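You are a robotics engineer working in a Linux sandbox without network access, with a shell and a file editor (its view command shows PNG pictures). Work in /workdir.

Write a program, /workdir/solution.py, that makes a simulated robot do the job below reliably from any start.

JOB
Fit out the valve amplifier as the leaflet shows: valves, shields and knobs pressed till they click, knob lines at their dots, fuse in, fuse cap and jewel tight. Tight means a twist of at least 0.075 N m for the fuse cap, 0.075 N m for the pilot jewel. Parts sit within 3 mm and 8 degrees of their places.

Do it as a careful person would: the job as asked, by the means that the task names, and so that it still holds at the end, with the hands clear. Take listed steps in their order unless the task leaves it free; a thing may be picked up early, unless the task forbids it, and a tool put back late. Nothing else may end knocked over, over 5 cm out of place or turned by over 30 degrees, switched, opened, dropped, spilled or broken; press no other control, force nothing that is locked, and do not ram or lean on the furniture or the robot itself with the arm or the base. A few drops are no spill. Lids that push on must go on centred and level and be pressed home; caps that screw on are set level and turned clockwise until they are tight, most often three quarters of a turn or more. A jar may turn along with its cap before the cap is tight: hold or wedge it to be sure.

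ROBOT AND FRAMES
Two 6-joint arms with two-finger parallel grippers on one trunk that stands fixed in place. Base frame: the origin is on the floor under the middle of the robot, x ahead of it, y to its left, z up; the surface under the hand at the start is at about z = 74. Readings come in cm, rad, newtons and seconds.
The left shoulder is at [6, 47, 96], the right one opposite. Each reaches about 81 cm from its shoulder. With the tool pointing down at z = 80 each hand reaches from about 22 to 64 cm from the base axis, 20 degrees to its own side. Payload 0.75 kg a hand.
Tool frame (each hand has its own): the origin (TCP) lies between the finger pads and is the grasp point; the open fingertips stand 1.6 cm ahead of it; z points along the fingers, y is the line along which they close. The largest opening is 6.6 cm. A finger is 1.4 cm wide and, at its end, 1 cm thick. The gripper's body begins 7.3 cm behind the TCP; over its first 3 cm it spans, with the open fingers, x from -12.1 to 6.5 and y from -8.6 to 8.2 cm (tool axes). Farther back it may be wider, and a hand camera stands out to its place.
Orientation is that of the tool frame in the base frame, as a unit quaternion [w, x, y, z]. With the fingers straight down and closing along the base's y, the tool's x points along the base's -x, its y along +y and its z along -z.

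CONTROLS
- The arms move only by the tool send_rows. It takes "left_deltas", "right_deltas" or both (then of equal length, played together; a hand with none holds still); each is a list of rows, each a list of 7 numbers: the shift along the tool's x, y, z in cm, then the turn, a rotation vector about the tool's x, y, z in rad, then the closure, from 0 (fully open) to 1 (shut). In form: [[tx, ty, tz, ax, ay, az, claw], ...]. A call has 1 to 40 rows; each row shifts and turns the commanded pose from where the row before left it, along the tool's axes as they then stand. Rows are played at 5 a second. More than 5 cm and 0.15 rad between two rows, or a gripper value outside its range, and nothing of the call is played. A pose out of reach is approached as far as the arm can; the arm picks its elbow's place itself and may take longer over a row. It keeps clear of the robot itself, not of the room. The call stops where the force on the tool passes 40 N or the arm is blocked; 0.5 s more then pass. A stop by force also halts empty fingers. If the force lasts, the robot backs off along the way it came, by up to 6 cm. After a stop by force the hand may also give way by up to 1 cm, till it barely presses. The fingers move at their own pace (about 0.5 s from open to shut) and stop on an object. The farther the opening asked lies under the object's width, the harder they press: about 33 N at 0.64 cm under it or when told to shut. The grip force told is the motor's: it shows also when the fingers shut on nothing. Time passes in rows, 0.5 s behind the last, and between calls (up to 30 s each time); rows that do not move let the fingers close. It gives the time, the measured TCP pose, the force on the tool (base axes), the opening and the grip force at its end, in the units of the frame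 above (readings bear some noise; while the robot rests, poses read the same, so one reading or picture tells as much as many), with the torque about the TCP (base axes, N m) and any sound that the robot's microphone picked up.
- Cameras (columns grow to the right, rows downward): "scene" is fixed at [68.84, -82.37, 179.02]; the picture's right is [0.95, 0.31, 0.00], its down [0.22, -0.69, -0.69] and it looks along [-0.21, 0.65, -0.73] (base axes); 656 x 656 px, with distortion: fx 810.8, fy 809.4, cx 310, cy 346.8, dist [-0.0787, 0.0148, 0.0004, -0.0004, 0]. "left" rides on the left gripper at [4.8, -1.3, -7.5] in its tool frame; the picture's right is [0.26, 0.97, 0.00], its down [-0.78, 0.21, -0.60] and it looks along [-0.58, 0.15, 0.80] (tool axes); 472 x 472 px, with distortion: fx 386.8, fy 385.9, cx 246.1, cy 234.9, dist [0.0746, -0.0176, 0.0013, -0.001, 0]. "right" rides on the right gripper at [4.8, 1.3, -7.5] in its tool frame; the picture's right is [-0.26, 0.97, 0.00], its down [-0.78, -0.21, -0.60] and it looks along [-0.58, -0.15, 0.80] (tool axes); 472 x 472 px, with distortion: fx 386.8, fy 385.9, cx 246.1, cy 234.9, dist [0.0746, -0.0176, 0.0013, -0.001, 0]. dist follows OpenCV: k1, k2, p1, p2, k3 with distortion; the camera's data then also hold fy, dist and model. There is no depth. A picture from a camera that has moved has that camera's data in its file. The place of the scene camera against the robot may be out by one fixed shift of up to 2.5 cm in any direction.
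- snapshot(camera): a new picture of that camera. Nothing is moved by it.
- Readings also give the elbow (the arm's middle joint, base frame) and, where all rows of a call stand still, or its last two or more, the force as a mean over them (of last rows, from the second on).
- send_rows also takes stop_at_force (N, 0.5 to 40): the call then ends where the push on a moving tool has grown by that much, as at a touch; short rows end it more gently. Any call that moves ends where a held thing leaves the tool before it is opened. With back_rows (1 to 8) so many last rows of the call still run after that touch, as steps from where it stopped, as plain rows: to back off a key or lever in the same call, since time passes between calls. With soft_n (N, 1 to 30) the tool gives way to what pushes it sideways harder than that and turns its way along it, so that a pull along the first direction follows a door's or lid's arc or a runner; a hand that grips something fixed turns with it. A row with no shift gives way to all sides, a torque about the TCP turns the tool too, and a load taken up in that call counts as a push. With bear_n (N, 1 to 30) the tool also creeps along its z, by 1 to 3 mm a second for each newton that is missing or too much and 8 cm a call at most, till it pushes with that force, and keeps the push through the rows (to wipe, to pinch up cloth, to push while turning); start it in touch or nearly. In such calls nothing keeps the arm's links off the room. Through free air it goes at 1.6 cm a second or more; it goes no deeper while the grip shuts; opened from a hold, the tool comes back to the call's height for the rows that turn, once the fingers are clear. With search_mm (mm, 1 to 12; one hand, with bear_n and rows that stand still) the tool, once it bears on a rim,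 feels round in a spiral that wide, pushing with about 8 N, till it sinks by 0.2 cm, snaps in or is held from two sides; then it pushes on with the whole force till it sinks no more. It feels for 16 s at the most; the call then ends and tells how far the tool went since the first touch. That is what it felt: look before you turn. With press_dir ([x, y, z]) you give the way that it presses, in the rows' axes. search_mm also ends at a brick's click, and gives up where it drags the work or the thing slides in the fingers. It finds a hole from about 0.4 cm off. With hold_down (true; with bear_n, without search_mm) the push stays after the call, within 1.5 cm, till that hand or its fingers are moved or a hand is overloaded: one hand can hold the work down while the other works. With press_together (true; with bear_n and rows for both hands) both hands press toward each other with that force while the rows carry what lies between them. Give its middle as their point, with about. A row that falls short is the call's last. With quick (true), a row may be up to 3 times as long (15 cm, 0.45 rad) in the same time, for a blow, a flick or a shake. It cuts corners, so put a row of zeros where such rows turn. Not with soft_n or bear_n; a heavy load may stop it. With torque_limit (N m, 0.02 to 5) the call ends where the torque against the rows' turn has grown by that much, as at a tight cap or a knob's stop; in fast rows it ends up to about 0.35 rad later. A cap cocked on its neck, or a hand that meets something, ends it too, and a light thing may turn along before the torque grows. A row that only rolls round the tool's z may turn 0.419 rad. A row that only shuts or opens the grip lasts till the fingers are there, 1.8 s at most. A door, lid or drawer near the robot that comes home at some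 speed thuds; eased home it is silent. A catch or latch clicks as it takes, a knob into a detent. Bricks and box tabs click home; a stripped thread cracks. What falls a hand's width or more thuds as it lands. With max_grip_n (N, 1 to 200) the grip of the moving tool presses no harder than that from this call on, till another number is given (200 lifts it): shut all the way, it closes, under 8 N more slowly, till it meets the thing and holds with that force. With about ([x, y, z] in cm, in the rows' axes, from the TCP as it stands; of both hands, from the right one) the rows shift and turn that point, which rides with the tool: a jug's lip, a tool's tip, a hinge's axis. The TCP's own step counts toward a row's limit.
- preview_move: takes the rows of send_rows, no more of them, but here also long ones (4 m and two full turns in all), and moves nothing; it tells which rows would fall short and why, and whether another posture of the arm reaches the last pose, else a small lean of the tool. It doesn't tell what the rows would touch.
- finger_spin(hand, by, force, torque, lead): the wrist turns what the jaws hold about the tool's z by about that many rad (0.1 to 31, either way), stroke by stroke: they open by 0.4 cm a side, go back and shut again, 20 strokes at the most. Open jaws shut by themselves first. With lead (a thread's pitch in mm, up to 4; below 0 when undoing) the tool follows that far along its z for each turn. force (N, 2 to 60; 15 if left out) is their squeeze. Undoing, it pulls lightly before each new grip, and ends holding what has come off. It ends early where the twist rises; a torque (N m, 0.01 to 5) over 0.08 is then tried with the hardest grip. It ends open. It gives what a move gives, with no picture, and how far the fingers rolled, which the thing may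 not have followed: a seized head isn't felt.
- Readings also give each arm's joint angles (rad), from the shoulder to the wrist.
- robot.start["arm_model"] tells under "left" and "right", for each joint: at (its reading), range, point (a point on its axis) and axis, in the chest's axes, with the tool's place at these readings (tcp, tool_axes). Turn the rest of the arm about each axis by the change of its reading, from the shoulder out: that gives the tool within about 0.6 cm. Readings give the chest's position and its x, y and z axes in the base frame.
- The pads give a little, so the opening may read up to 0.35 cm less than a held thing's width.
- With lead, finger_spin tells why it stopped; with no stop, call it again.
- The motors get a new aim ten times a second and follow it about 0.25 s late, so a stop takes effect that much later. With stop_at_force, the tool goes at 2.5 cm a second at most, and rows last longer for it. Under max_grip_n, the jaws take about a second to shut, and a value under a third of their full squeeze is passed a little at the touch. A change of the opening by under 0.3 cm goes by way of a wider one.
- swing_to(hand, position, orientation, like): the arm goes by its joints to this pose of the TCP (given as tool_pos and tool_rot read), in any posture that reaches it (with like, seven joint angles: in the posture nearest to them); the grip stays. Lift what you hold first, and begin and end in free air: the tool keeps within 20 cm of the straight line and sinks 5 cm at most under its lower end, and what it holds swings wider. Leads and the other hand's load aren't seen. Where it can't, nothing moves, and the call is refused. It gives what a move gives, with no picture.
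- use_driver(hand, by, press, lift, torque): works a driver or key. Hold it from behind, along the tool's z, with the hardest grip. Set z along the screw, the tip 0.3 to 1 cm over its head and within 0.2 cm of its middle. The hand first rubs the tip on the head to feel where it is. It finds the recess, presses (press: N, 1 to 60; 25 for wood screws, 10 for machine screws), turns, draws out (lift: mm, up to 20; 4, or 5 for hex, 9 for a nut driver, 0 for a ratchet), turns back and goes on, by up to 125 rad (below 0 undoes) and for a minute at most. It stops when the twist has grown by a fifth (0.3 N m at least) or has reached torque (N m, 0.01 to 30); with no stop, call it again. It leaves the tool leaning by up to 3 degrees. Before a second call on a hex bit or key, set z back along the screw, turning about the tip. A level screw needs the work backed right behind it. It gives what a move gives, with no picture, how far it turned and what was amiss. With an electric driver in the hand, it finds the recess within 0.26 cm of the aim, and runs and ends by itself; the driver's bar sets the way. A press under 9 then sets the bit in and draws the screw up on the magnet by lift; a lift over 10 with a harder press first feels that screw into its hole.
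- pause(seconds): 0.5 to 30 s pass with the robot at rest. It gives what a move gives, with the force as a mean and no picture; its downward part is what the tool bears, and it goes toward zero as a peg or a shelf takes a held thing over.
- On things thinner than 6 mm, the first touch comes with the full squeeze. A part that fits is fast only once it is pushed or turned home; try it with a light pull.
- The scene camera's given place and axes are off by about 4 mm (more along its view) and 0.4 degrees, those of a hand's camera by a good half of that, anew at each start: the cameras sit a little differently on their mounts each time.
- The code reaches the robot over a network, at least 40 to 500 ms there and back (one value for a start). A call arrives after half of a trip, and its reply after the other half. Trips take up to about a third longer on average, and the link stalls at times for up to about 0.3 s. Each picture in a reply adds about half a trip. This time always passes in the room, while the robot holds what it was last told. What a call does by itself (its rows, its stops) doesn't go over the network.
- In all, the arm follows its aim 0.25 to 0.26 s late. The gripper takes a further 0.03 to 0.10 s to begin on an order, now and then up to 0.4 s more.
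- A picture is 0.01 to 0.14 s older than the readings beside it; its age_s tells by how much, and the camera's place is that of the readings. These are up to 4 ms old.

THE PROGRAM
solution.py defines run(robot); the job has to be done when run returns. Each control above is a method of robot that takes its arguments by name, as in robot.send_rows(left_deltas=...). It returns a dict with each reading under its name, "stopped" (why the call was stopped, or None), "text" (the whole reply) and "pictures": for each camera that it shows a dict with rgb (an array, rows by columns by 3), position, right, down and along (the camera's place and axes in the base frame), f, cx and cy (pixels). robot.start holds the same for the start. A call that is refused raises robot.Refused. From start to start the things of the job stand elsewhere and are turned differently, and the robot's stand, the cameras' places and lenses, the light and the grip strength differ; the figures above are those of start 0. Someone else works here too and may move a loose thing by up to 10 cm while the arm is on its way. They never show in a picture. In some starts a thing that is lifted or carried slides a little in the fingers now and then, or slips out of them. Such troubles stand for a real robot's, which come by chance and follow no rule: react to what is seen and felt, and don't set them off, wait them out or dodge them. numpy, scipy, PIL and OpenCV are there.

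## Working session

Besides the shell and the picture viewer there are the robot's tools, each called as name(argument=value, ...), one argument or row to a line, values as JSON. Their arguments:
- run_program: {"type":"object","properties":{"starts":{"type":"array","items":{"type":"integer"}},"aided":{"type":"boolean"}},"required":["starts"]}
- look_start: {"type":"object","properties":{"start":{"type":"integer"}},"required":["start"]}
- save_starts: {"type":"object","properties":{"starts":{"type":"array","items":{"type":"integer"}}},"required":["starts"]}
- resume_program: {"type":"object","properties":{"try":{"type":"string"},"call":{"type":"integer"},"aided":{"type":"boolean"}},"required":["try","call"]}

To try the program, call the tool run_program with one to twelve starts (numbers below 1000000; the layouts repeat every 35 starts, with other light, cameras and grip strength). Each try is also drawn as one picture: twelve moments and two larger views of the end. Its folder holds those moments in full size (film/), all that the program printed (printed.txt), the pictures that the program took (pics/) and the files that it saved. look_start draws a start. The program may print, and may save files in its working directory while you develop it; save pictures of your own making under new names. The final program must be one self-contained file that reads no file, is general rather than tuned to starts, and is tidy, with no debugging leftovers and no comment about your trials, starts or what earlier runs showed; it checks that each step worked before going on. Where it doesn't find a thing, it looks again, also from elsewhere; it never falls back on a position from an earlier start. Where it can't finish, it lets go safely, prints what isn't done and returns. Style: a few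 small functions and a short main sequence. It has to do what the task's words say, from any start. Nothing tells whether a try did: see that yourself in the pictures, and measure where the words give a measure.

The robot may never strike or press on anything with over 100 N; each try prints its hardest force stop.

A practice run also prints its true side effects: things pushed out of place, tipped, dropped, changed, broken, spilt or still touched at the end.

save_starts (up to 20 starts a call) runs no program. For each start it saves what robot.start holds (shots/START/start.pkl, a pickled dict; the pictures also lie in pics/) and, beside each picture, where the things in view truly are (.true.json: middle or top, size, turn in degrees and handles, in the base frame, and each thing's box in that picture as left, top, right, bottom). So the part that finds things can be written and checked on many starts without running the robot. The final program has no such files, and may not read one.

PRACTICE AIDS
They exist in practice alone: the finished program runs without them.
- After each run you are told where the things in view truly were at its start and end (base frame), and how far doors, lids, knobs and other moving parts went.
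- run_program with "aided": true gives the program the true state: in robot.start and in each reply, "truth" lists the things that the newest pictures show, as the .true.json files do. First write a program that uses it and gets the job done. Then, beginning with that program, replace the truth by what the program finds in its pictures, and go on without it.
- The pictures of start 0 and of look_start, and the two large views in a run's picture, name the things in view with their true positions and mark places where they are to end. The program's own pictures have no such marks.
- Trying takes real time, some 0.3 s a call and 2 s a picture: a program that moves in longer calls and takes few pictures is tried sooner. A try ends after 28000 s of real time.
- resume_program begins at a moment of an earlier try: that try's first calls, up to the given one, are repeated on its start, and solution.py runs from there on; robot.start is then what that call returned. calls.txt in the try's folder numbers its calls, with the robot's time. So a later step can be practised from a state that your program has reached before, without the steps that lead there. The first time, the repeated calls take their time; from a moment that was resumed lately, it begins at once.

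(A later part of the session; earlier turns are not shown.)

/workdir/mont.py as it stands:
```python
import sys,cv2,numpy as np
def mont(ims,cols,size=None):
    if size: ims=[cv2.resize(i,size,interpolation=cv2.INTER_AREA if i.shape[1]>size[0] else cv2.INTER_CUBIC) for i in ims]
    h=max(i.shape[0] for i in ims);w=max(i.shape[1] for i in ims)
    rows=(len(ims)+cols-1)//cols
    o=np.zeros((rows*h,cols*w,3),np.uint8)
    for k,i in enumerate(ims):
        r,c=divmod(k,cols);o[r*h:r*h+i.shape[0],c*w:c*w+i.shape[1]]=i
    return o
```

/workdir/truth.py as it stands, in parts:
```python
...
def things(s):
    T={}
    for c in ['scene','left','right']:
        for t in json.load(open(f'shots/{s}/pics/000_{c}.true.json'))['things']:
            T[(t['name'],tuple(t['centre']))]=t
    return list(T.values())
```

look_start(
  start=14,
)

```text
time: 0.0
left_tool_pos: [33.9, 10.15, 98.31]
left_tool_rot: [-0.004, 0.001, 1.0, 0.005]
left_contact_force: [0.0, 0.3, 0.7]
left_wrist_torque: [-0.03, 0.03, 0.02]
left_opening: 6.6
left_grip_force: 0.1
left_joint angles: [0.923, 0.38, 0.0, 1.302, 0.002, 1.471, 0.922]
left_elbow: [15.93, 33.78, 121.68]
right_tool_pos: [31.22, -16.79, 104.78]
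right_tool_rot: [-0.003, -0.001, 1.0, -0.003]
right_contact_force: [-0.2, 0.5, 0.1]
right_wrist_torque: [0.01, -0.02, -0.03]
right_opening: 6.62
right_grip_force: 0.1
right_joint angles: [0.874, 0.12, 0.0, 1.461, 0.002, 1.569, 0.873]
right_elbow: [12.04, -39.6, 125.28]
chest position: [0.01, -0.01, 95.99]
chest axes: [[1.0, 0.0, 0.0], [0.0, 1.0, 0.0], [0.0, 0.0, 1.0]]
pictures: runs/003_start14/pics/000_scene.png, runs/003_start14/pics/000_right.png, runs/003_start14/pics/000_left.png
```

View /workdir/runs/003_start14/pics/000_left.png

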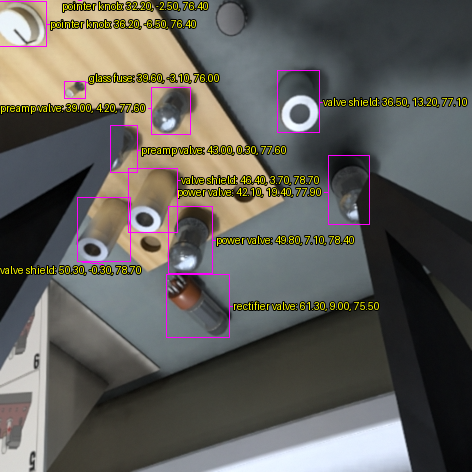

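```bash
cd /workdir; python3 -c "
from mont import *
ims=[cv2.imread(f'shots/{s}/pics/000_{c}.png') for s,c in [(14,'left'),(14,'right'),(16,'left'),(20,'left'),(4,'left'),(27,'right')]]
cv2.imwrite('v/z.png',mont(ims,3,(640,640)))
"
```

```text
(no output)
```

View /workdir/v/z.png

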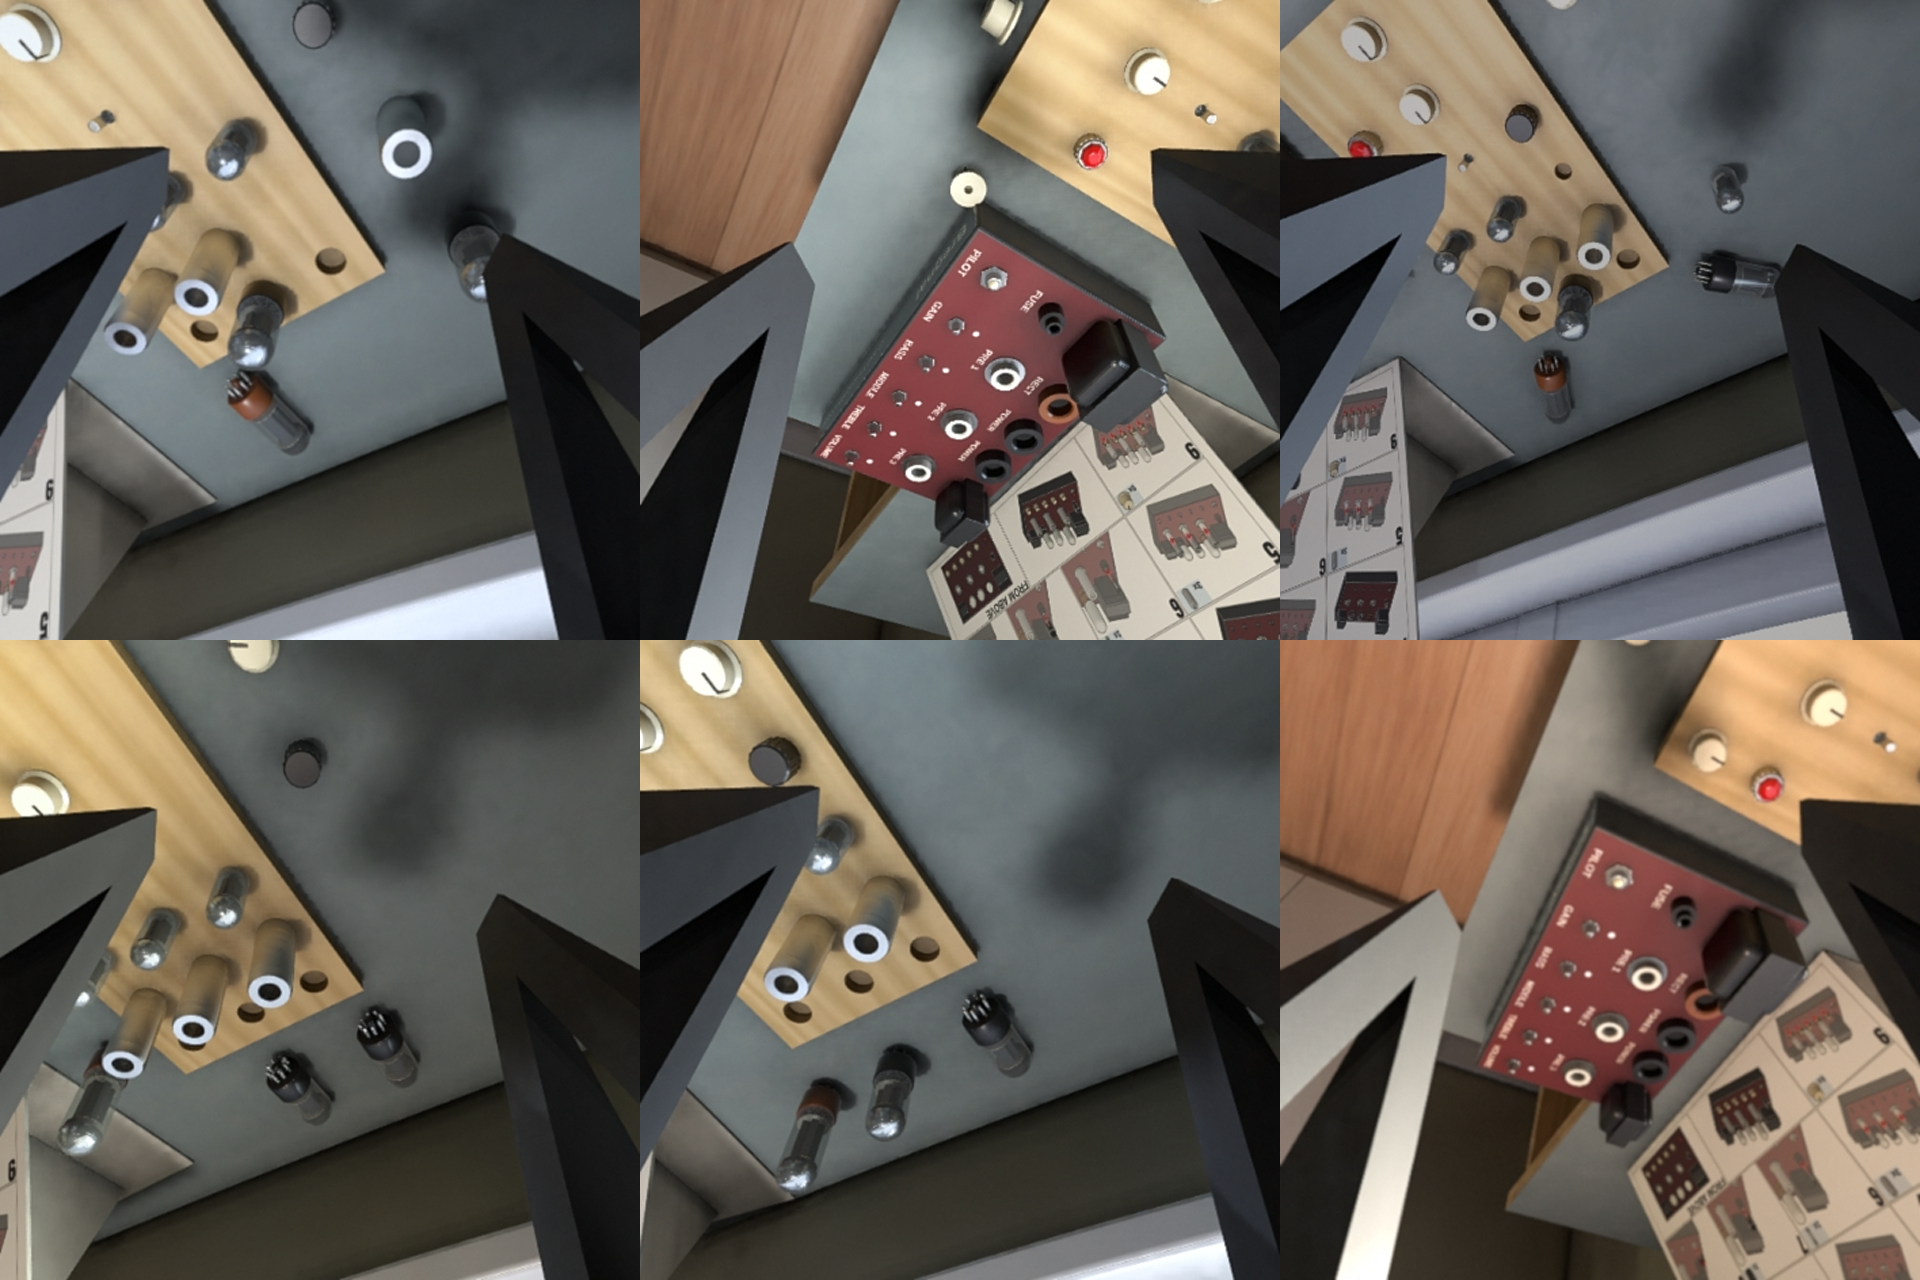

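```bash
cd /workdir; cat > solution.py <<'E'
import numpy as np, pickle, json
from scipy.spatial.transform import Rotation as Rot
def pose(r,h):
    q=r[h+'_tool_rot']; return np.array(r[h+'_tool_pos'],float), Rot.from_quat([q[1],q[2],q[3],q[0]]).as_matrix()
DOWN=np.diag([-1.,1,-1])
def rz(a): return Rot.from_rotvec([0,0,np.radians(a)]).as_matrix()
def rows(p0,R0,p1,R1,claw,step=3,ang=0.13,tail=0):
    w=Rot.from_matrix(R0.T@R1).as_rotvec()
    n=max(1,int(np.ceil(max(np.linalg.norm(p1-p0)/step,np.linalg.norm(w)/ang))))
    out=[];R=R0
    for i in range(n):
        out.append([*(R.T@(p1-p0)/n),*(w/n),claw]);R=R@Rot.from_rotvec(w/n).as_matrix()
    return [[float(x) for x in r] for r in out]+[[0,0,0,0,0,0,claw]]*tail
def run(robot):
    r=robot.start
    print([ (t['name'],t['centre']) for t in r.get('truth',[])])
    print([a for a in dir(robot) if not a.startswith('_')])
    cmd={h:pose(r,h) for h in ('left','right')}
    log=[]
    def go(h,p,R,claw=0,**k):
        p=np.array(p,float)
        r=robot.send_rows(**{h+'_deltas':rows(*cmd[h],p,R,claw,tail=2)},**k)
        cmd[h]=(p,R)
        q,Q=pose(r,h)
        print(h,'cmd',p,'err',(q-p).round(2),np.degrees(Rot.from_matrix(Q@R.T).as_rotvec()).round(2),'F',r[h+'_contact_force'],r['stopped'],list(r['pictures']),r['time'])
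        log.append(r)
        return r
    r=go('right',[45,-15,100],rz(20)@DOWN)
    print(r['text']); print(r.keys())
    go('right',[52,-12,100],rz(45)@DOWN)
    go('right',[52,-12,94],rz(45)@DOWN)
    go('right',[48,-6,90],rz(45)@DOWN)
    go('right',[56,-16,90],rz(45)@DOWN)
    go('right',[56,-16,90.3],rz(45)@DOWN)
    go('right',[56,-16,90.6],rz(45)@DOWN)
    go('right',[56,-16,90.9],rz(45)@DOWN)
    go('right',[56.3,-16,90.9],rz(45)@DOWN)
    go('right',[56.6,-16,90.9],rz(45)@DOWN)
    go('right',[56.9,-16,90.9],rz(45)@DOWN,1)
    r=robot.pause(seconds=1);print(r['text'])
    r=robot.snapshot(camera='right');print(r['text'],r.keys());log.append(r)
    go('right',[40,-30,100],rz(45)@DOWN)
    go('left',[42,12,96],rz(-45)@DOWN)
    go('left',[42,12,92],rz(-45)@DOWN)
    go('left',[50,-5,96],rz(-45)@DOWN)
    go('left',[55,-10,93],rz(-45)@DOWN)
    print(robot.preview_move(left_deltas=[[-20,0,0,0,0,0,0]]))
    pickle.dump(log,open('log.pkl','wb'))
E
```

```text
(no output)
```

run_program(
  starts=[0],
  aided=true,
)

```text
start 0: the program ran to its end; ended at 29 s after 19 calls; force stops 0; side effects: none; picture: runs/004_start0/film.png
truly, at the start (base frame, cm): amplifier chassis middle [56.0, -10.9, 79.7], turned -50.0 degrees; glass fuse middle [39.6, 11.0, 76.0], turned -45.0 degrees; rectifier valve middle [53.7, 17.3, 79.1], turned -45.0 degrees; power valve middle [34.0, 29.3, 77.9], turned 67.0 degrees; power valve middle [57.6, 26.6, 77.9], turned -97.0 degrees; preamp valve middle [39.0, 18.4, 77.6], turned -45.0 degrees; valve shield middle [37.6, 24.6, 77.1], turned -36.0 degrees; preamp valve middle [43.0, 14.4, 77.6], turned -45.0 degrees; valve shield middle [46.4, 17.8, 78.7], turned -45.0 degrees; preamp valve middle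 [47.0, 10.5, 77.6], turned -45.0 degrees; valve shield middle [50.3, 13.9, 78.7], turned -45.0 degrees; pointer knob middle [28.8, 8.2, 76.4], turned -45.0 degrees; pointer knob middle [27.8, 1.9, 74.8], turned -121.0 degrees; pointer knob middle [34.6, -4.0, 74.8], turned -149.0 degrees; pointer knob middle [32.2, 11.6, 76.4], turned -45.0 degrees; pointer knob middle [36.2, 7.6, 76.4], turned -45.0 degrees
truly, at the end (base frame, cm): amplifier chassis middle [56.0, -10.9, 79.7], turned -50.0 degrees; glass fuse middle [39.6, 11.0, 76.0], turned -45.0 degrees; rectifier valve middle [53.7, 17.3, 79.1], turned -45.0 degrees; power valve middle [34.0, 29.3, 77.9], turned 67.0 degrees; power valve middle [57.6, 26.6, 77.9], turned -97.0 degrees; preamp valve middle [39.0, 18.4, 77.6], turned -45.0 degrees; valve shield middle [37.6, 24.6, 77.1], turned -36.0 degrees; preamp valve middle [43.0, 14.4, 77.6], turned -45.0 degrees; valve shield middle [46.4, 17.8, 78.7], turned -45.0 degrees; preamp valve middle [47.0, 10.5, 77.6], turned -45.0 degrees; valve shield middle [50.3, 13.9, 78.7], turned -45.0 degrees; pointer knob middle [27.8, 1.9, 74.8], turned -121.0 degrees; pointer knob middle [34.6, -4.0, 74.8], turned -149.0 degrees; pointer knob middle [32.2, 11.6, 76.4], turned -45.0 degrees; pointer knob middle [36.2, 7.6, 76.4], turned -45.0 degrees; fuse cap middle [35.6, 15.0, 76.7], turned -45.0 degrees

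{'stopped': None, 'text': 'left hand would fall short: row 1 (row 1: the arm is stretched; short by 20.0 cm and 0.0 rad; no clear posture reaches the last pose from here)', 'left hand would fall short': 'row 1 (row 1: the arm is stretched; short by 20.0 cm and 0.0 rad; no clear posture reaches the last pose from here)', 'truth': [{'name': 'amplifier chassis', 'centre': [56.0, -10.9, 79.7], 'size': [28.0, 18.0, 11.4], 'yaw': -50.0, 'tilt': 0, 'foot_top_z': [74.0, 85.4]}, {'name': 'glass fuse', 'centre': [39.6, 11.0, 76.0], 'size': [0.6, 0.6, 3.2], 'yaw': -45.0, 'tilt': 0, 'foot_top_z': [74.4, 77.6]}, {'name': 'rectifier valve', 'centre': [53.7, 17.3, 79.1], 'size': [3.2, 3.2, 9.3], 'yaw': -45.0, 'tilt': 0, 'foot_top_z': [74.5, 83.8]}, {'name': 'power valve', 'centre': [34.0, 29.3, 77.9], 'size': [3.2, 3.2, 7.9], 'yaw': 67.0, 'tilt': 0, 'foot_top_z': [74.0, 81.9]}, {'name': 'power valve', 'centre': [57.6, 26.6, 77.9], 'size': [3.2, 3.2, 7.9], 'yaw': -97.0, 'tilt': 0, 'foot_top_z': [74.0, 81.9]}, {'name': 'preamp valve', 'centre': [39.0, 18.4, 77.6], 'size': [2.1, 2.1, 5.5], 'yaw': -45.0, 'tilt': 0, 'foot_top_z': [74.9, 80.4]}, {'name': 'valve shield', 'centre': [37.6, 24.6, 77.1], 'size': [2.7, 2.7, 6.2], 'yaw': -36.0, 'tilt': 0, 'foot_top_z': [74.0, 80.2]}, {'name': 'preamp valve', 'centre': [43.0, 14.4, 77.6], 'size': [2.1, 2.1, 5.5], 'yaw': -45.0, 'tilt': 0, 'foot_top_z': [74.9, 80.4]}, {'name': 'valve shield', 'centre': [46.4, 17.8, 78.7], 'size': [2.7, 2.7, 6.2], 'yaw': -45.0, 'tilt': 0, 'foot_top_z': [75.6, 81.8]}, {'name': 'preamp valve', 'centre': [47.0, 10.5, 77.6], 'size': [2.1, 2.1, 5.5], 'yaw': -45.0, 'tilt': 0, 'foot_top_z': [74.9, 80.4]}, {'name': 'valve shield', 'centre': [50.3, 13.9, 78.7], 'size': [2.7, 2.7, 6.2], 'yaw': -45.0, 'tilt': 0, 'foot_top_z': [75.6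, 81.8]}, {'name': 'pointer knob', 'centre': [28.8, 8.2, 76.4], 'size': [2.2, 2.2, 1.7], 'yaw': -45.0, 'tilt': 0, 'foot_top_z': [75.6, 77.3]}, {'name': 'pointer knob', 'centre': [27.8, 1.9, 74.8], 'size': [2.2, 2.2, 1.7], 'yaw': -121.0, 'tilt': 0, 'foot_top_z': [74.0, 75.7]}, {'name': 'pointer knob', 'centre': [34.6, -4.0, 74.8], 'size': [2.2, 2.2, 1.7], 'yaw': -149.0, 'tilt': 0, 'foot_top_z': [74.0, 75.7]}, {'name': 'pointer knob', 'centre': [32.2, 11.6, 76.4], 'size': [2.2, 2.2, 1.7], 'yaw': -45.0, 'tilt': 0, 'foot_top_z': [75.6, 77.3]}, {'name': 'pointer knob', 'centre': [36.2, 7.6, 76.4], 'size': [2.2, 2.2, 1.7], 'yaw': -45.0, 'tilt': 0, 'foot_top_z': [75.6, 77.3]}], 'pictures': {}}
```

```bash
cd /workdir; ls runs/004_start0 runs/004_start0/pics runs/004_start0/film | head -120; cut -c1-330 runs/004_start0/printed.txt; head -c 1500 runs/004_start0/calls.txt
```

```text
runs/004_start0:
calls.txt
film
film.png
log.pkl
pics
printed.txt
solution.py

runs/004_start0/film:
00_0s.png
01_0s.png
02_7s.png
03_7s.png
04_13s.png
05_13s.png
06_19s.png
07_19s.png
08_24s.png
09_24s.png
10_29s.png
11_29s.png

runs/004_start0/pics:
000_left.json
000_left.png
000_right.json
000_right.png
000_scene.json
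000_scene.png
016_right.json
016_right.png
[('amplifier chassis', [56.0, -10.9, 79.7]), ('glass fuse', [39.6, 11.0, 76.0]), ('rectifier valve', [53.7, 17.3, 79.1]), ('power valve', [34.0, 29.3, 77.9]), ('power valve', [57.6, 26.6, 77.9]), ('preamp valve', [39.0, 18.4, 77.6]), ('valve shield', [37.6, 24.6, 77.1]), ('preamp valve', [43.0, 14.4, 77.6]), ('valve shield', [46
['Refused', 'start']
right cmd [ 45. -15. 100.] err [-0.04  0.03  0.46] [ 0.25 -0.07 -0.08] F [-14.6, -10.6, -5.4] None [] 2.0
time: 2.0
left_tool_pos: [30.87, 17.42, 105.84]
left_tool_rot: [-0.004, 0.0, 1.0, 0.005]
left_contact_force: [0.3, 0.0, -0.3]
left_mean force: [0.0, 0.2, 0.0]
left_wrist_torque: [-0.03, -0.02, -0.01]
left_opening: 6.59
left_grip_force: 0.0
left_joint angles: [0.871, 0.099, 0.0, 1.452, 0.0, 1.602, 0.871]
left_elbow: [11.67, 40.02, 125.16]
right_tool_pos: [44.96, -14.97, 100.46]
right_tool_rot: [0.001, -0.173, 0.985, 0.002]
right_contact_force: [-14.6, -10.6, -5.4]
right_mean force: [-13.49, -11.17, -5.87]
right_wrist_torque: [0.12, -0.31, -0.03]
right_opening: 6.6
right_grip_force: 0.3
right_joint angles: [0.688, 0.534, 0.0, 0.981, 0.002, 1.623, 0.34]
right_elbow: [21.7, -34.14, 119.26]
right joints allow a turn about the tool's z of: [2.618, -3.316]
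chest position: [-0.0, -0.0, 95.99]
chest axes: [[1.0, 0.0, 0.0], [0.0, 1.0, 0.0], [0.0, 0.0, 1.0]]
dict_keys(['stopped', 'text', 'time', 'left_tool_pos', 'left_tool_rot', 'left_contact_force', 'left_mean force', 'left_wrist_torque', 'left_opening', 'left_grip_force', 'left_joint angles', 'left_elbow', 'right_tool_pos', 'right_tool_rot', 'right_contact_force', 'right_mean force', 'right_wrist_torque', 'right_opening', 'right_g
right cmd [ 52. -12. 100.] err [-2.34 -0.92  0.4 ] [ 0.12  0.3  -7.3 ] F [-8.0, -5.7, -1.8] None [] 3.4
right cmd [ 52. -12.  94.] err [-2.35 -1.   -0.43] [-0.31  0.74 -7.19] F [-13.1, -9.8, -4.4] None [] 5.0
right cmd [48. -6. 90.] err [-1.39 -0.57  0.66] [ 0.12  0.3  -7.08] F [-16.3, -15.7, -2.1] None [] 6.7
right cmd [ 56. -16.  90.] err [-2.57 -1.42 -1.62] [-0.9   1.86 -7.08] F [22.3, 13.9, 0.2] None [] 8.9
right cmd [ 56.  -16.   90.3] err [-2.56 -1.42 -1.87] [-0.75  1.8  -7.08] F [8.5, 4.9, -4.8] None [] 10.2
right cmd [ 56.  -16.   90.6] err [-2.58 -1.45 -1.71] [-0.66  1.59 -7.08] F [21.1, 12.9, -1.3] None [] 11.5
right cmd [ 56.  -16.   90.9] err [-2.68 -1.51 -1.81] [-0.75  1.8  -7.08] F [7.7, 5.6, -4.5] None [] 12.8
right cmd [ 56.3 -16.   90.9] err [-2.78 -1.42 -1.25] [-0.46  1.42 -7.08] F [-6.8, -3.4, -5.7] None [] 14.2
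right cmd [ 56.6 -16.   90.9] err [-2.81 -1.43 -0.65] [-0.14  0.93 -7.08] F [-11.3, -5.6, -3.7] None [] 15.5
right cmd [ 56.9 -16.   90.9] err [-2.83 -1.48 -0.26] [ 0.1   0.66 -7.08] F [0.0, 0.2, 0.5] None [] 16.8
time: 18.5
left_tool_pos: [30.87, 17.42, 105.84]
left_tool_rot: [-0.004, 0.0, 1.0, 0.005]
left_contact_force: [-0.8, -0.2, -0.6]
left_mean force: [0.06, 0.04, -0.12]
left_wrist_torque: [0.01, 0.01, 0.01]
left_opening: 6.59
left_grip_force: 0.2
left_joint angles: [0.873, 0.099, 0.0, 1.452, 0.0, 1.602, 0.871]
left_elbow: [11.67, 40.02, 125.16]
right_tool_pos: [54.08, -17.49, 90.64]
right_tool_rot: [-0.004, -0.325, 0.946, 0.003]
right_contact_force: [0.2, -0.1, 0.8]
right_mean force: [-0.16, 0.41, 0.57]
right_wrist_torque: [-0.09, 0.21, 0.0]
right_opening: 0.0
right_grip_force: 26.0
right_joint angles: [0.548, 0.855, 0.0, 0.733, 0.007, 1.56, -0.113]
right_elbow: [28.75, -33.15, 111.34]
chest position: [-0.0, -0.0, 95.99]
chest axes: [[1.0, 0.0, 0.0], [0.0, 1.0, 0.0], [0.0, 0.0, 1.0]]
taken dict_keys(['stopped', 'text', 'taken', 'truth', 'pictures'])
right cmd [ 40. -30. 100.] err [-4.03  0.86 -0.5 ] [ 0.1   0.66 -7.08] F [10.3, 5.7, 0.7] None [] 21.6
left cmd [42. 12. 96.] err [-0.08  0.03  0.25] [-0.06  0.15 -0.13] F [-14.1, 13.2, -5.1] None [] 24.1
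left cmd [42. 12. 92.] err [ 0.2  -0.09  0.93] [-0.49 -0.29 -0.18] F [2.5, -3.8, 5.2] None [] 25.6
left cmd [50. -5. 96.] err [-4.39  9.57 -1.7 ] [-0.73 -0.57 -0.03] F [-1.3, 0.8, 2.7] None [] 27.2
left cmd [ 55. -10.  93.] err [-9.41 14.58  1.1 ] [-0.54 -0.4  -0.03] F [-4.7, 6.0, 0.4] None [] 28.3
{'stopped': None, 'text': 'left hand would fall short: row 1 (row 1: the arm is stretched; short by 20.0 cm and 0.0 rad; no clear posture reaches the last pose from here)', 'left hand would fall short': 'row 1 (row 1: the arm is stretched; short by 20.0 cm and 0.0 rad; no clear posture reaches the last pose from here)', 'truth':
1 2.0 s send_rows
2 3.4 s send_rows
3 5.0 s send_rows
4 6.7 s send_rows
5 8.9 s send_rows
6 10.2 s send_rows
7 11.5 s send_rows
8 12.8 s send_rows
9 14.2 s send_rows
10 15.5 s send_rows
11 16.8 s send_rows
12 18.5 s pause
13 18.7 s snapshot
14 21.6 s send_rows
15 24.1 s send_rows
16 25.6 s send_rows
17 27.2 s send_rows
18 28.3 s send_rows
19 28.5 s preview_move
```

View /workdir/runs/004_start0/film.png

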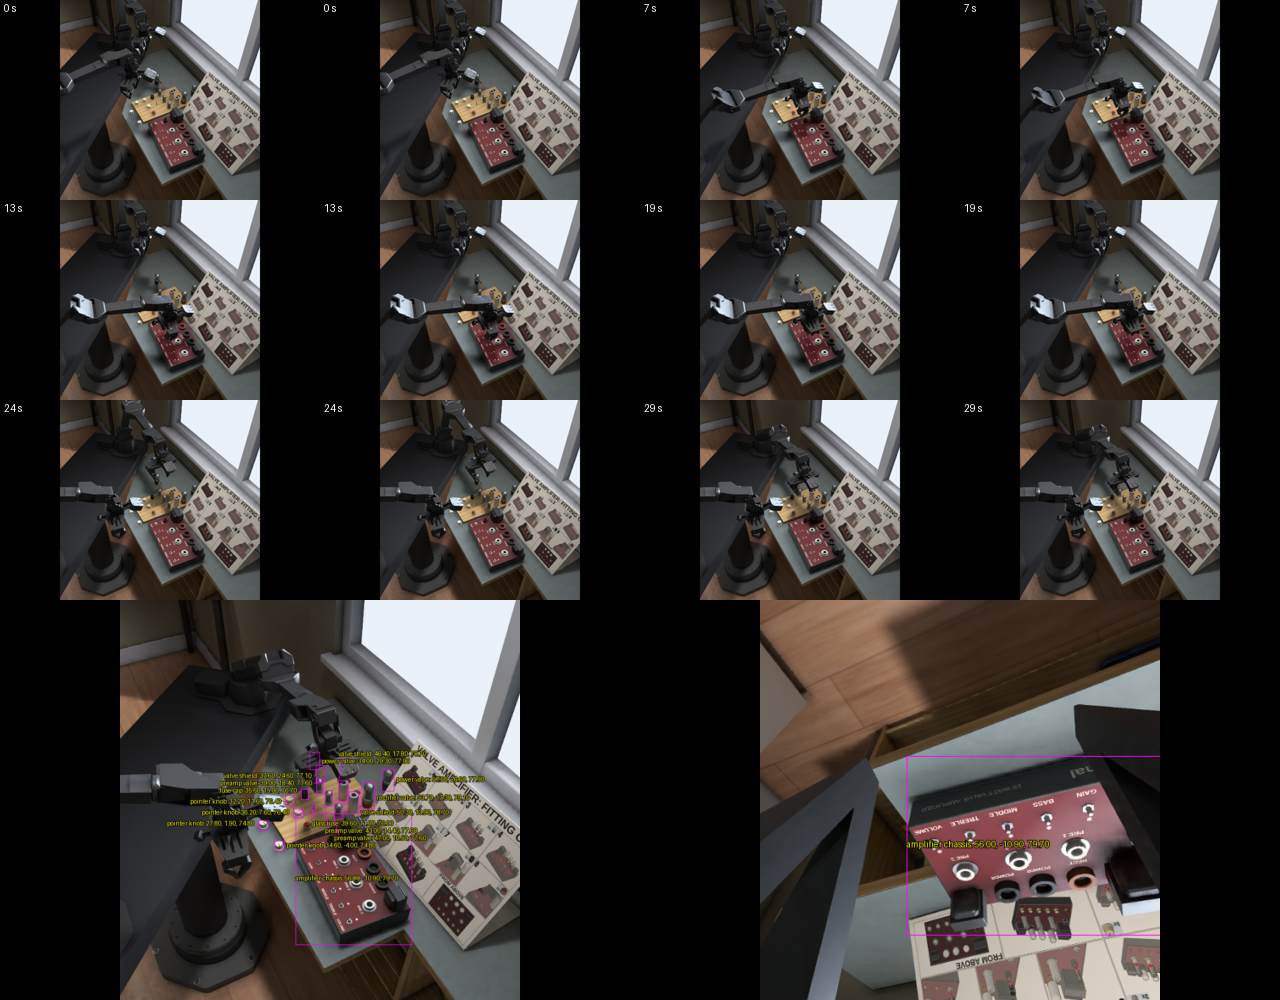

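```bash
cd /workdir; cat > cam.py <<'E'
import numpy as np,cv2,json,pickle
def Kof(p): return np.array([[p['f'],0,p['cx']],[0,p['fy'],p['cy']],[0,0,1.]]),np.array(p['dist'],float)
def Rof(p): return np.array([p['right'],p['down'],p['along']],float).T
def proj(p,X,R=None,t=None):
    R=Rof(p) if R is None else R; t=np.array(p['position']) if t is None else t
    K,d=Kof(p); Y=(np.asarray(X,float).reshape(-1,3)-t)@R
    return cv2.projectPoints(Y,np.zeros(3),np.zeros(3),K,d)[0].reshape(-1,2)
def rzm(a):
    a=np.radians(a);return np.array([[np.cos(a),-np.sin(a),0],[np.sin(a),np.cos(a),0],[0,0,1]])
def ortho(p,c,yaw,z,w,h,s,R=None,t=None):
    u,v=np.meshgrid((np.arange(int(w*s))+.5)/s-w/2,h/2-(np.arange(int(h*s))+.5)/s)
    X=np.stack([u,v,0*u],-1).reshape(-1,3)@rzm(yaw).T+[c[0],c[1],z]
    m=proj(p,X,R,t).reshape(*u.shape,2).astype(np.float32)
    return cv2.remap(p['rgb'],m,None,cv2.INTER_CUBIC)
E
python3 -c "
from cam import *;from truth import *;from mont import *
ims=[]
for s,c in [(0,'right'),(14,'right'),(0,'scene'),(27,'right')]:
    d=pickle.load(open(f'shots/{s}/start.pkl','rb'));t=things(s)[0]
    ims.append(ortho(d['pictures'][c],t['centre'],t['yaw'],79,34,24,25)[...,::-1])
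cv2.imwrite('v/z.png',mont(ims,2))
for s in range(0,35,6):
    d=pickle.load(open(f'shots/{s}/start.pkl','rb'));m=d['arm_model']
    P=np.array(m['right']['point']);print(m['left']['point'][1],P[1],np.linalg.norm(P[3]-P[1]),np.linalg.norm(P[5]-P[3]),np.linalg.norm(P[5]-m['right']['tcp']),d['chest position'],[ (p['f'],p['cx'],p['rgb'].shape,p['dist'][0]) for p in d['pictures'].values()])
    from scipy.spatial.transform import Rotation as Rot
    for h in ['left','right']:
        q=d[h+'_tool_rot'];R=Rot.from_quat([*q[1:],q[0]]).as_matrix();p=d['pictures'][h]
        print('   ',h,(R.T@(p['position']-d[h+'_tool_pos'])).round(2),(R.T@p['along']).round(3),(R.T@p['right']).round(3))
"
```

```text
[6.0, 47.0, 0.0] [  6. -47.   0.] 30.58268137361405 30.006329332325876 19.972022932091782 [-0.0, -0.0, 95.99] [(810.8, 310.0, (656, 656, 3), np.float64(-0.0787)), (386.8, 246.1, (472, 472, 3), np.float64(0.0746)), (386.8, 246.1, (472, 472, 3), np.float64(0.0746))]
    left [ 4.77 -1.26 -7.6 ] [-0.577  0.153  0.803] [0.257 0.967 0.001]
    right [ 4.7   1.19 -7.43] [-0.577 -0.154  0.802] [-0.256  0.967  0.001]
[6.0, 47.0, 0.0] [  6. -47.   0.] 30.586483943075248 29.995814708055516 19.97204796709641 [-0.0, -0.01, 96.0] [(822.5, 310.0, (656, 656, 3), np.float64(-0.0787)), (386.8, 246.1, (472, 472, 3), np.float64(0.0746)), (386.8, 246.1, (472, 472, 3), np.float64(0.0746))]
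    left [ 4.77 -1.27 -7.62] [-0.577  0.154  0.802] [ 0.257  0.966 -0.001]
    right [ 4.84  1.33 -7.44] [-0.576 -0.153  0.803] [-0.256  0.967  0.   ]
[6.0, 47.0, 0.0] [  6. -47.   0.] 30.58157288302876 29.998434959177455 19.981446394092696 [0.01, -0.0, 95.99] [(586.0, 310.0, (656, 656, 3), np.float64(-0.0787)), (386.8, 246.1, (472, 472, 3), np.float64(0.0746)), (386.8, 246.1, (472, 472, 3), np.float64(0.0746))]
    left [ 4.79 -1.27 -7.58] [-0.576  0.153  0.803] [ 0.256  0.967 -0.001]
    right [ 4.65  1.25 -7.43] [-0.576 -0.154  0.803] [-0.256  0.967  0.001]
[6.0, 47.0, 0.0] [  6. -47.   0.] 30.587222822610094 30.00538618315052 19.97128188174209 [0.01, -0.0, 95.99] [(767.3, 310.0, (656, 656, 3), np.float64(-0.0787)), (386.8, 246.1, (472, 472, 3), np.float64(0.0746)), (386.8, 246.1, (472, 472, 3), np.float64(0.0746))]
    left [ 4.75 -1.22 -7.6 ] [-0.577  0.153  0.803] [0.257 0.966 0.001]
    right [ 4.77  1.17 -7.46] [-0.575 -0.153  0.803] [-0.255  0.967  0.001]
[6.0, 47.0, 0.0] [  6. -47.   0.] 30.580820786891902 30.001983267777483 19.98145139873478 [-0.01, 0.01, 95.99] [(592.4, 310.0, (656, 656, 3), np.float64(-0.0787)), (386.8, 246.1, (472, 472, 3), np.float64(0.0746)), (386.8, 246.1, (472, 472, 3), np.float64(0.0746))]
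    left [ 4.75 -1.26 -7.56] [-0.579  0.155  0.8  ] [ 0.256  0.967 -0.002]
    right [ 4.76  1.39 -7.46] [-0.577 -0.152  0.803] [-0.255  0.967 -0.001]
[6.0, 47.0, 0.0] [  6. -47.   0.] 30.587973126704558 29.99446115535333 19.981746670398962 [-0.01, -0.0, 96.0] [(590.4, 310.0, (656, 656, 3), np.float64(-0.0787)), (386.8, 246.1, (472, 472, 3), np.float64(0.0746)), (386.8, 246.1, (472, 472, 3), np.float64(0.0746))]
    left [ 4.72 -1.28 -7.57] [-0.577  0.155  0.802] [ 0.256  0.967 -0.002]
    right [ 4.84  1.34 -7.45] [-0.577 -0.152  0.802] [-0.257  0.967 -0.001]
```

View /workdir/v/z.png

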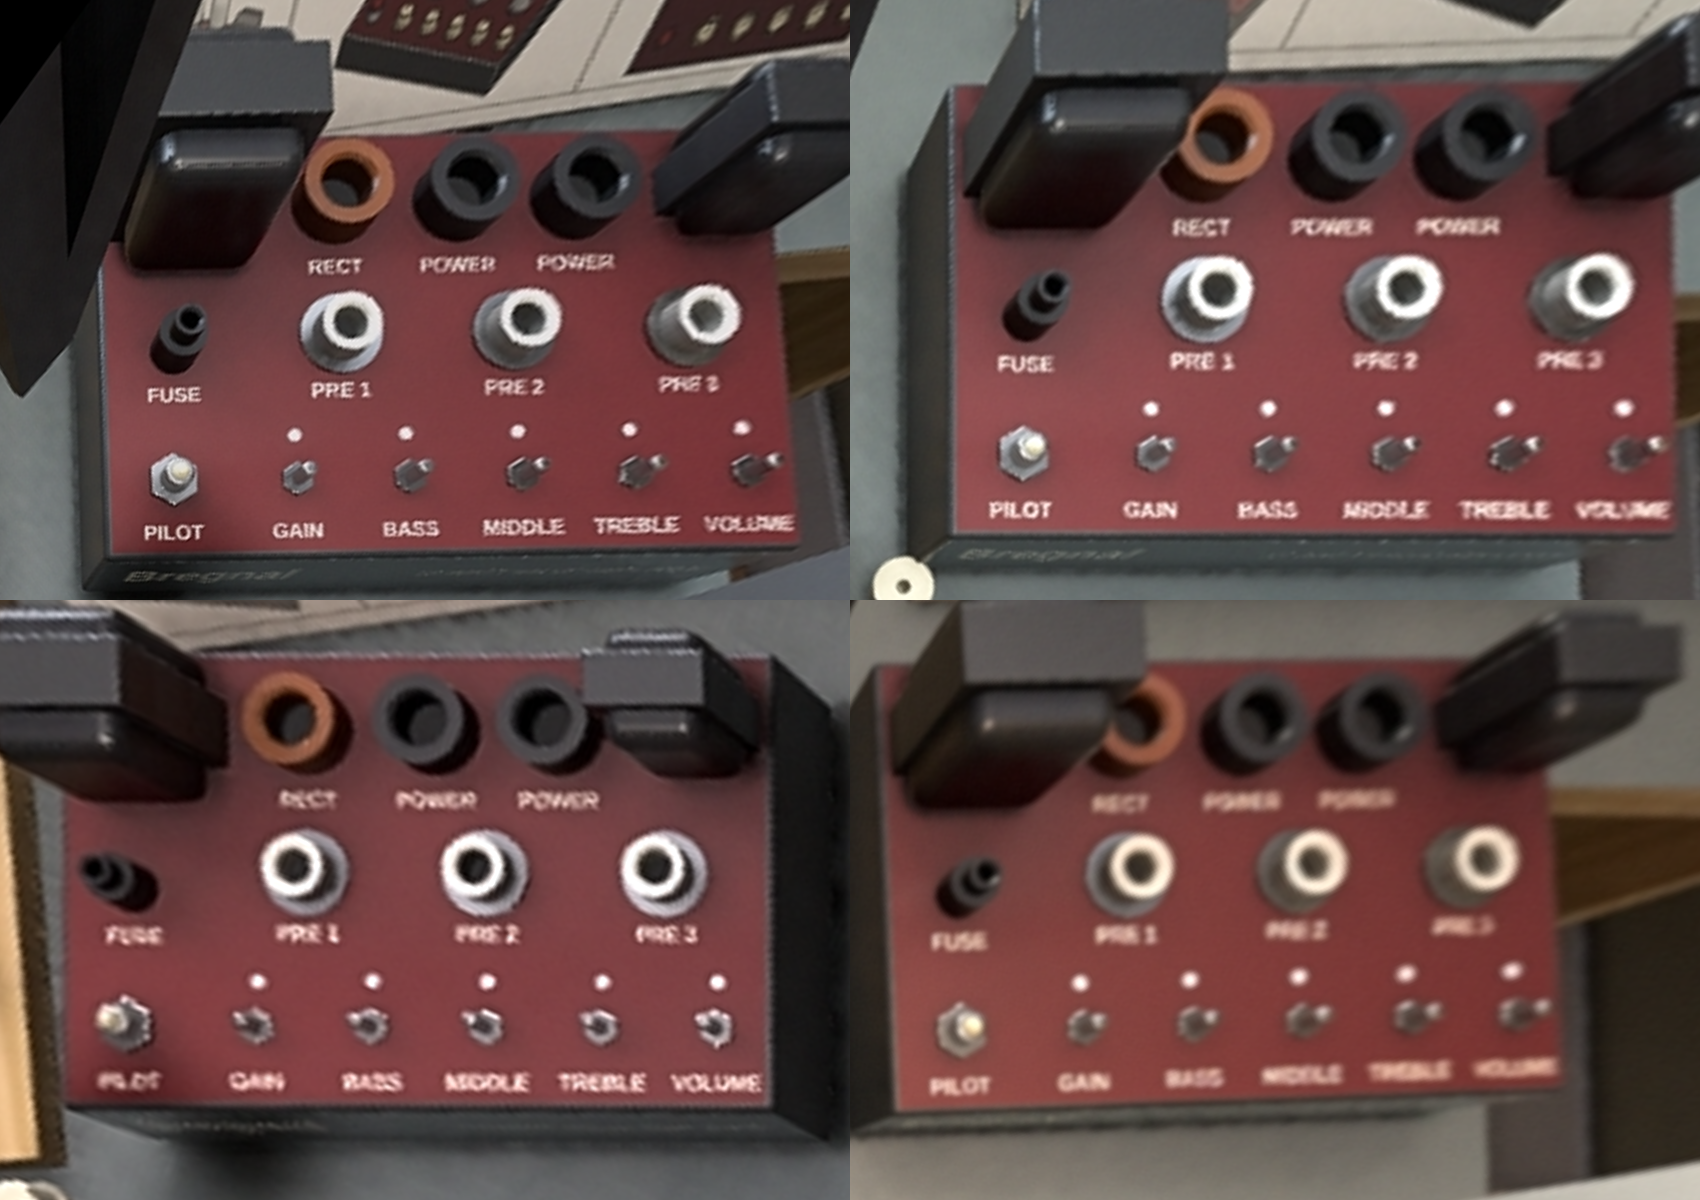

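```bash
cd /workdir; python3 -c "
from cam import *;from truth import *
S={'rect':(-4.4,6,85),'pw1':(.6,6,84),'pw2':(5.4,6,84),'pre1':(-4.4,.2,83.5),'pre3':(10,.2,83.5),'fuse':(-11.4,0,83),'pilot':(-11.5,-5.8,81),'k1':(-6.4,-5.8,81),'k5':(12,-5.8,81)}
def tilt(p,sy,L=59):
    d=np.hypot(p[0]-6,p[1]-sy)
    for t in range(0,91):
        a=np.radians(t)
        if np.hypot(d-20*np.sin(a),p[2]+20*np.cos(a)-96)<L: return t
    return 99
print('   ',' '.join('%6s'%k for k in S))
for s in range(35):
    T=things(s);t=T[0];o=[]
    for k,v in S.items():
        p=rzm(t['yaw'])@[v[0],v[1],0]+[*t['centre'][:2],v[2]]
        o.append('%3d/%2d'%(tilt(p,-47),tilt(p,47)))
    w=[]
    for t in T[1:]:
        c=t['centre'];a,b=tilt([*c[:2],t['foot_top_z'][1]-1.2],-47),tilt([*c[:2],t['foot_top_z'][1]-1.2],47)
        if min(a,b)>0:w.append('%s%s%d/%d'%(t['name'][:3],'_' if t['tilt'] else '',a,b))
    print('%2d'%s,' '.join(o),' '.join(w))
"
```

```text
      rect    pw1    pw2   pre1   pre3   fuse  pilot     k1     k5
 0  27/43  27/69  29/99  10/42  14/99  10/19   0/19   0/35   0/99 
 1   6/99   9/99  14/99   0/99   3/99   0/55   0/61   0/99   0/99 rec68/23 pow33/2 pre4/2 val18/2 pre3/19 val16/18
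 2   9/99  14/99  19/99   0/99  10/99   0/99   0/99   0/99   0/99 rec32/34 pow68/9 pre2/17 val16/16 pre3/34 val17/33
 3  42/27  42/44  44/69  23/26  27/99  23/ 5   6/ 5   5/20  11/99 
 4  30/99  32/99  36/99  13/99  23/99  10/55   0/54   0/99   9/99 rec99/43 pow99/19 pre34/2 val53/3 pre33/18 val54/53 poi5/2
 5  33/71  35/99  39/99  15/70  26/99  13/36   0/37   0/59  11/99 rec_99/20 pre34/3 val53/5
 6  39/99  42/99  47/99  21/99  33/99  17/48   0/48   2/99  18/99 gla19/1 rec99/22 pow99/6 pre34/2 val53/3 pre33/18 val51/19 poi5/2
 7  15/99  19/99  24/99   0/99  14/99   0/52   0/58   0/99   1/99 gla19/1 rec_99/42 pow99/6 pre34/2 val53/3 pre33/18 val51/19 poi5/2
 8  15/99  19/99  24/99   0/99  14/99   0/58   0/68   0/99   2/99 gla4/2 rec99/36 pow99/35 pre18/1 val33/2 pre17/17 val32/18
 9  52/59  56/99  61/99  31/57  41/99  29/30  11/29  12/47  25/99 rec99/11 pre54/4 val99/7
10  25/42  24/67  25/99   8/40  10/99   9/18   0/17   0/32   0/99 rec_99/5 val99/21
11  54/61  59/99  67/99  32/60  46/99  29/32  11/32  13/52  29/99 rec99/36 pow99/38 pre54/4 val99/7
12  32/99  36/99  42/99  15/99  30/99  10/47   0/50   0/99  16/99 gla19/1 rec_99/30 pow99/6 pre34/2 val53/3 pre33/18 val51/19 poi5/2
13  11/63  14/99  17/99   0/69   6/99   0/36   0/39   0/63   0/99 rec67/35 pre18/3 val28/26
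14  11/99  14/99  18/99   0/99   8/99   0/59   0/65   0/99   0/99 rec_99/24 pow33/2 pre4/2 val18/2 pre3/19 val16/18
15  20/38  22/59  26/99   3/41  15/99   0/19   0/23   0/39   1/99 rec_99/24 pow99/22
16  26/60  28/99  31/99   9/59  17/99   8/31   0/32   0/51   2/99 rec_99/27 pre34/3 val53/5
17  27/54  29/99  33/99  10/55  20/99   7/29   0/30   0/49   6/99 rec99/29 pow_99/11 pre56/28 val53/5
18  27/99  29/99  33/99  10/99  21/99   7/54   0/55   0/99   7/99 gla19/1 rec99/22 pow99/6 pre34/2 val53/3 pre33/18 val51/19 poi5/2
19   6/61   7/99  10/99   0/64   0/99   0/34   0/36   0/57   0/99 rec99/27 pre18/3 val33/3
20  10/99  14/99  20/99   0/99  12/99   0/99   0/99   0/99   0/99 gla3/17 rec47/65 pow_99/2 pow_99/28 pre17/16 val32/16 pre17/33 val32/33
21  44/71  44/99  46/99  25/62  28/99  26/33   8/29   7/48  12/99 rec99/8 pow99/13 pre34/3 val53/5
22  27/60  29/99  33/99  10/61  21/99   7/32   0/34   0/54   6/99 rec99/38 pre34/3 val54/41
23  30/39  33/60  37/99  13/40  24/99  10/18   0/21   0/37  10/99 
24  48/99  55/99  65/99  28/99  48/99  22/52   5/56   9/99  33/99 gla19/1 rec99/22 pow99/32 pre34/2 val53/3 pre33/18 val51/19 poi5/2
25  37/99  41/99  47/99  19/99  33/99  15/48   0/49   1/99  19/99 gla19/1 rec99/22 pow99/6 pre34/2 val53/3 pre33/18 val51/19 poi5/2
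26  49/99  50/99  52/99  28/99  34/99  28/55  11/50  10/99  17/99 gla19/1 rec99/22 pow99/6 pre34/2 val53/3 pre33/18 val51/19 poi5/2
27  11/99  15/99  20/99   0/99  11/99   0/53   0/61   0/99   0/99 gla4/2 rec50/20 pow_99/2 pre18/1 val33/2 pre17/17 val32/18
28  34/99  36/99  40/99  16/99  27/99  14/49   0/49   0/99  12/99 gla19/1 rec99/61 pow99/6 pre34/2 val53/3 pre33/18 val51/19 poi5/2
29  35/66  38/99  43/99  17/67  30/99  14/35   0/36   0/58  15/99 rec99/29 pre54/4 val99/7
30  21/66  23/99  27/99   4/70  15/99   1/36   0/38   0/61   1/99 rec99/21 pre18/3 val33/3
31  46/69  50/99  56/99  26/69  39/99  23/35   6/36   7/58  24/99 rec_99/24 pre34/3 val53/5
32  18/42  20/65  22/99   1/43  10/99   0/20   0/22   0/39   0/99 rec99/7
33  12/68  14/99  19/99   0/99   8/99   0/38   0/42   0/71   0/99 rec60/18 pre18/3 val33/3
34  35/44  36/71  38/99  17/43  24/99  16/20   0/20   0/36   8/99 rec99/19 pow99/18
```

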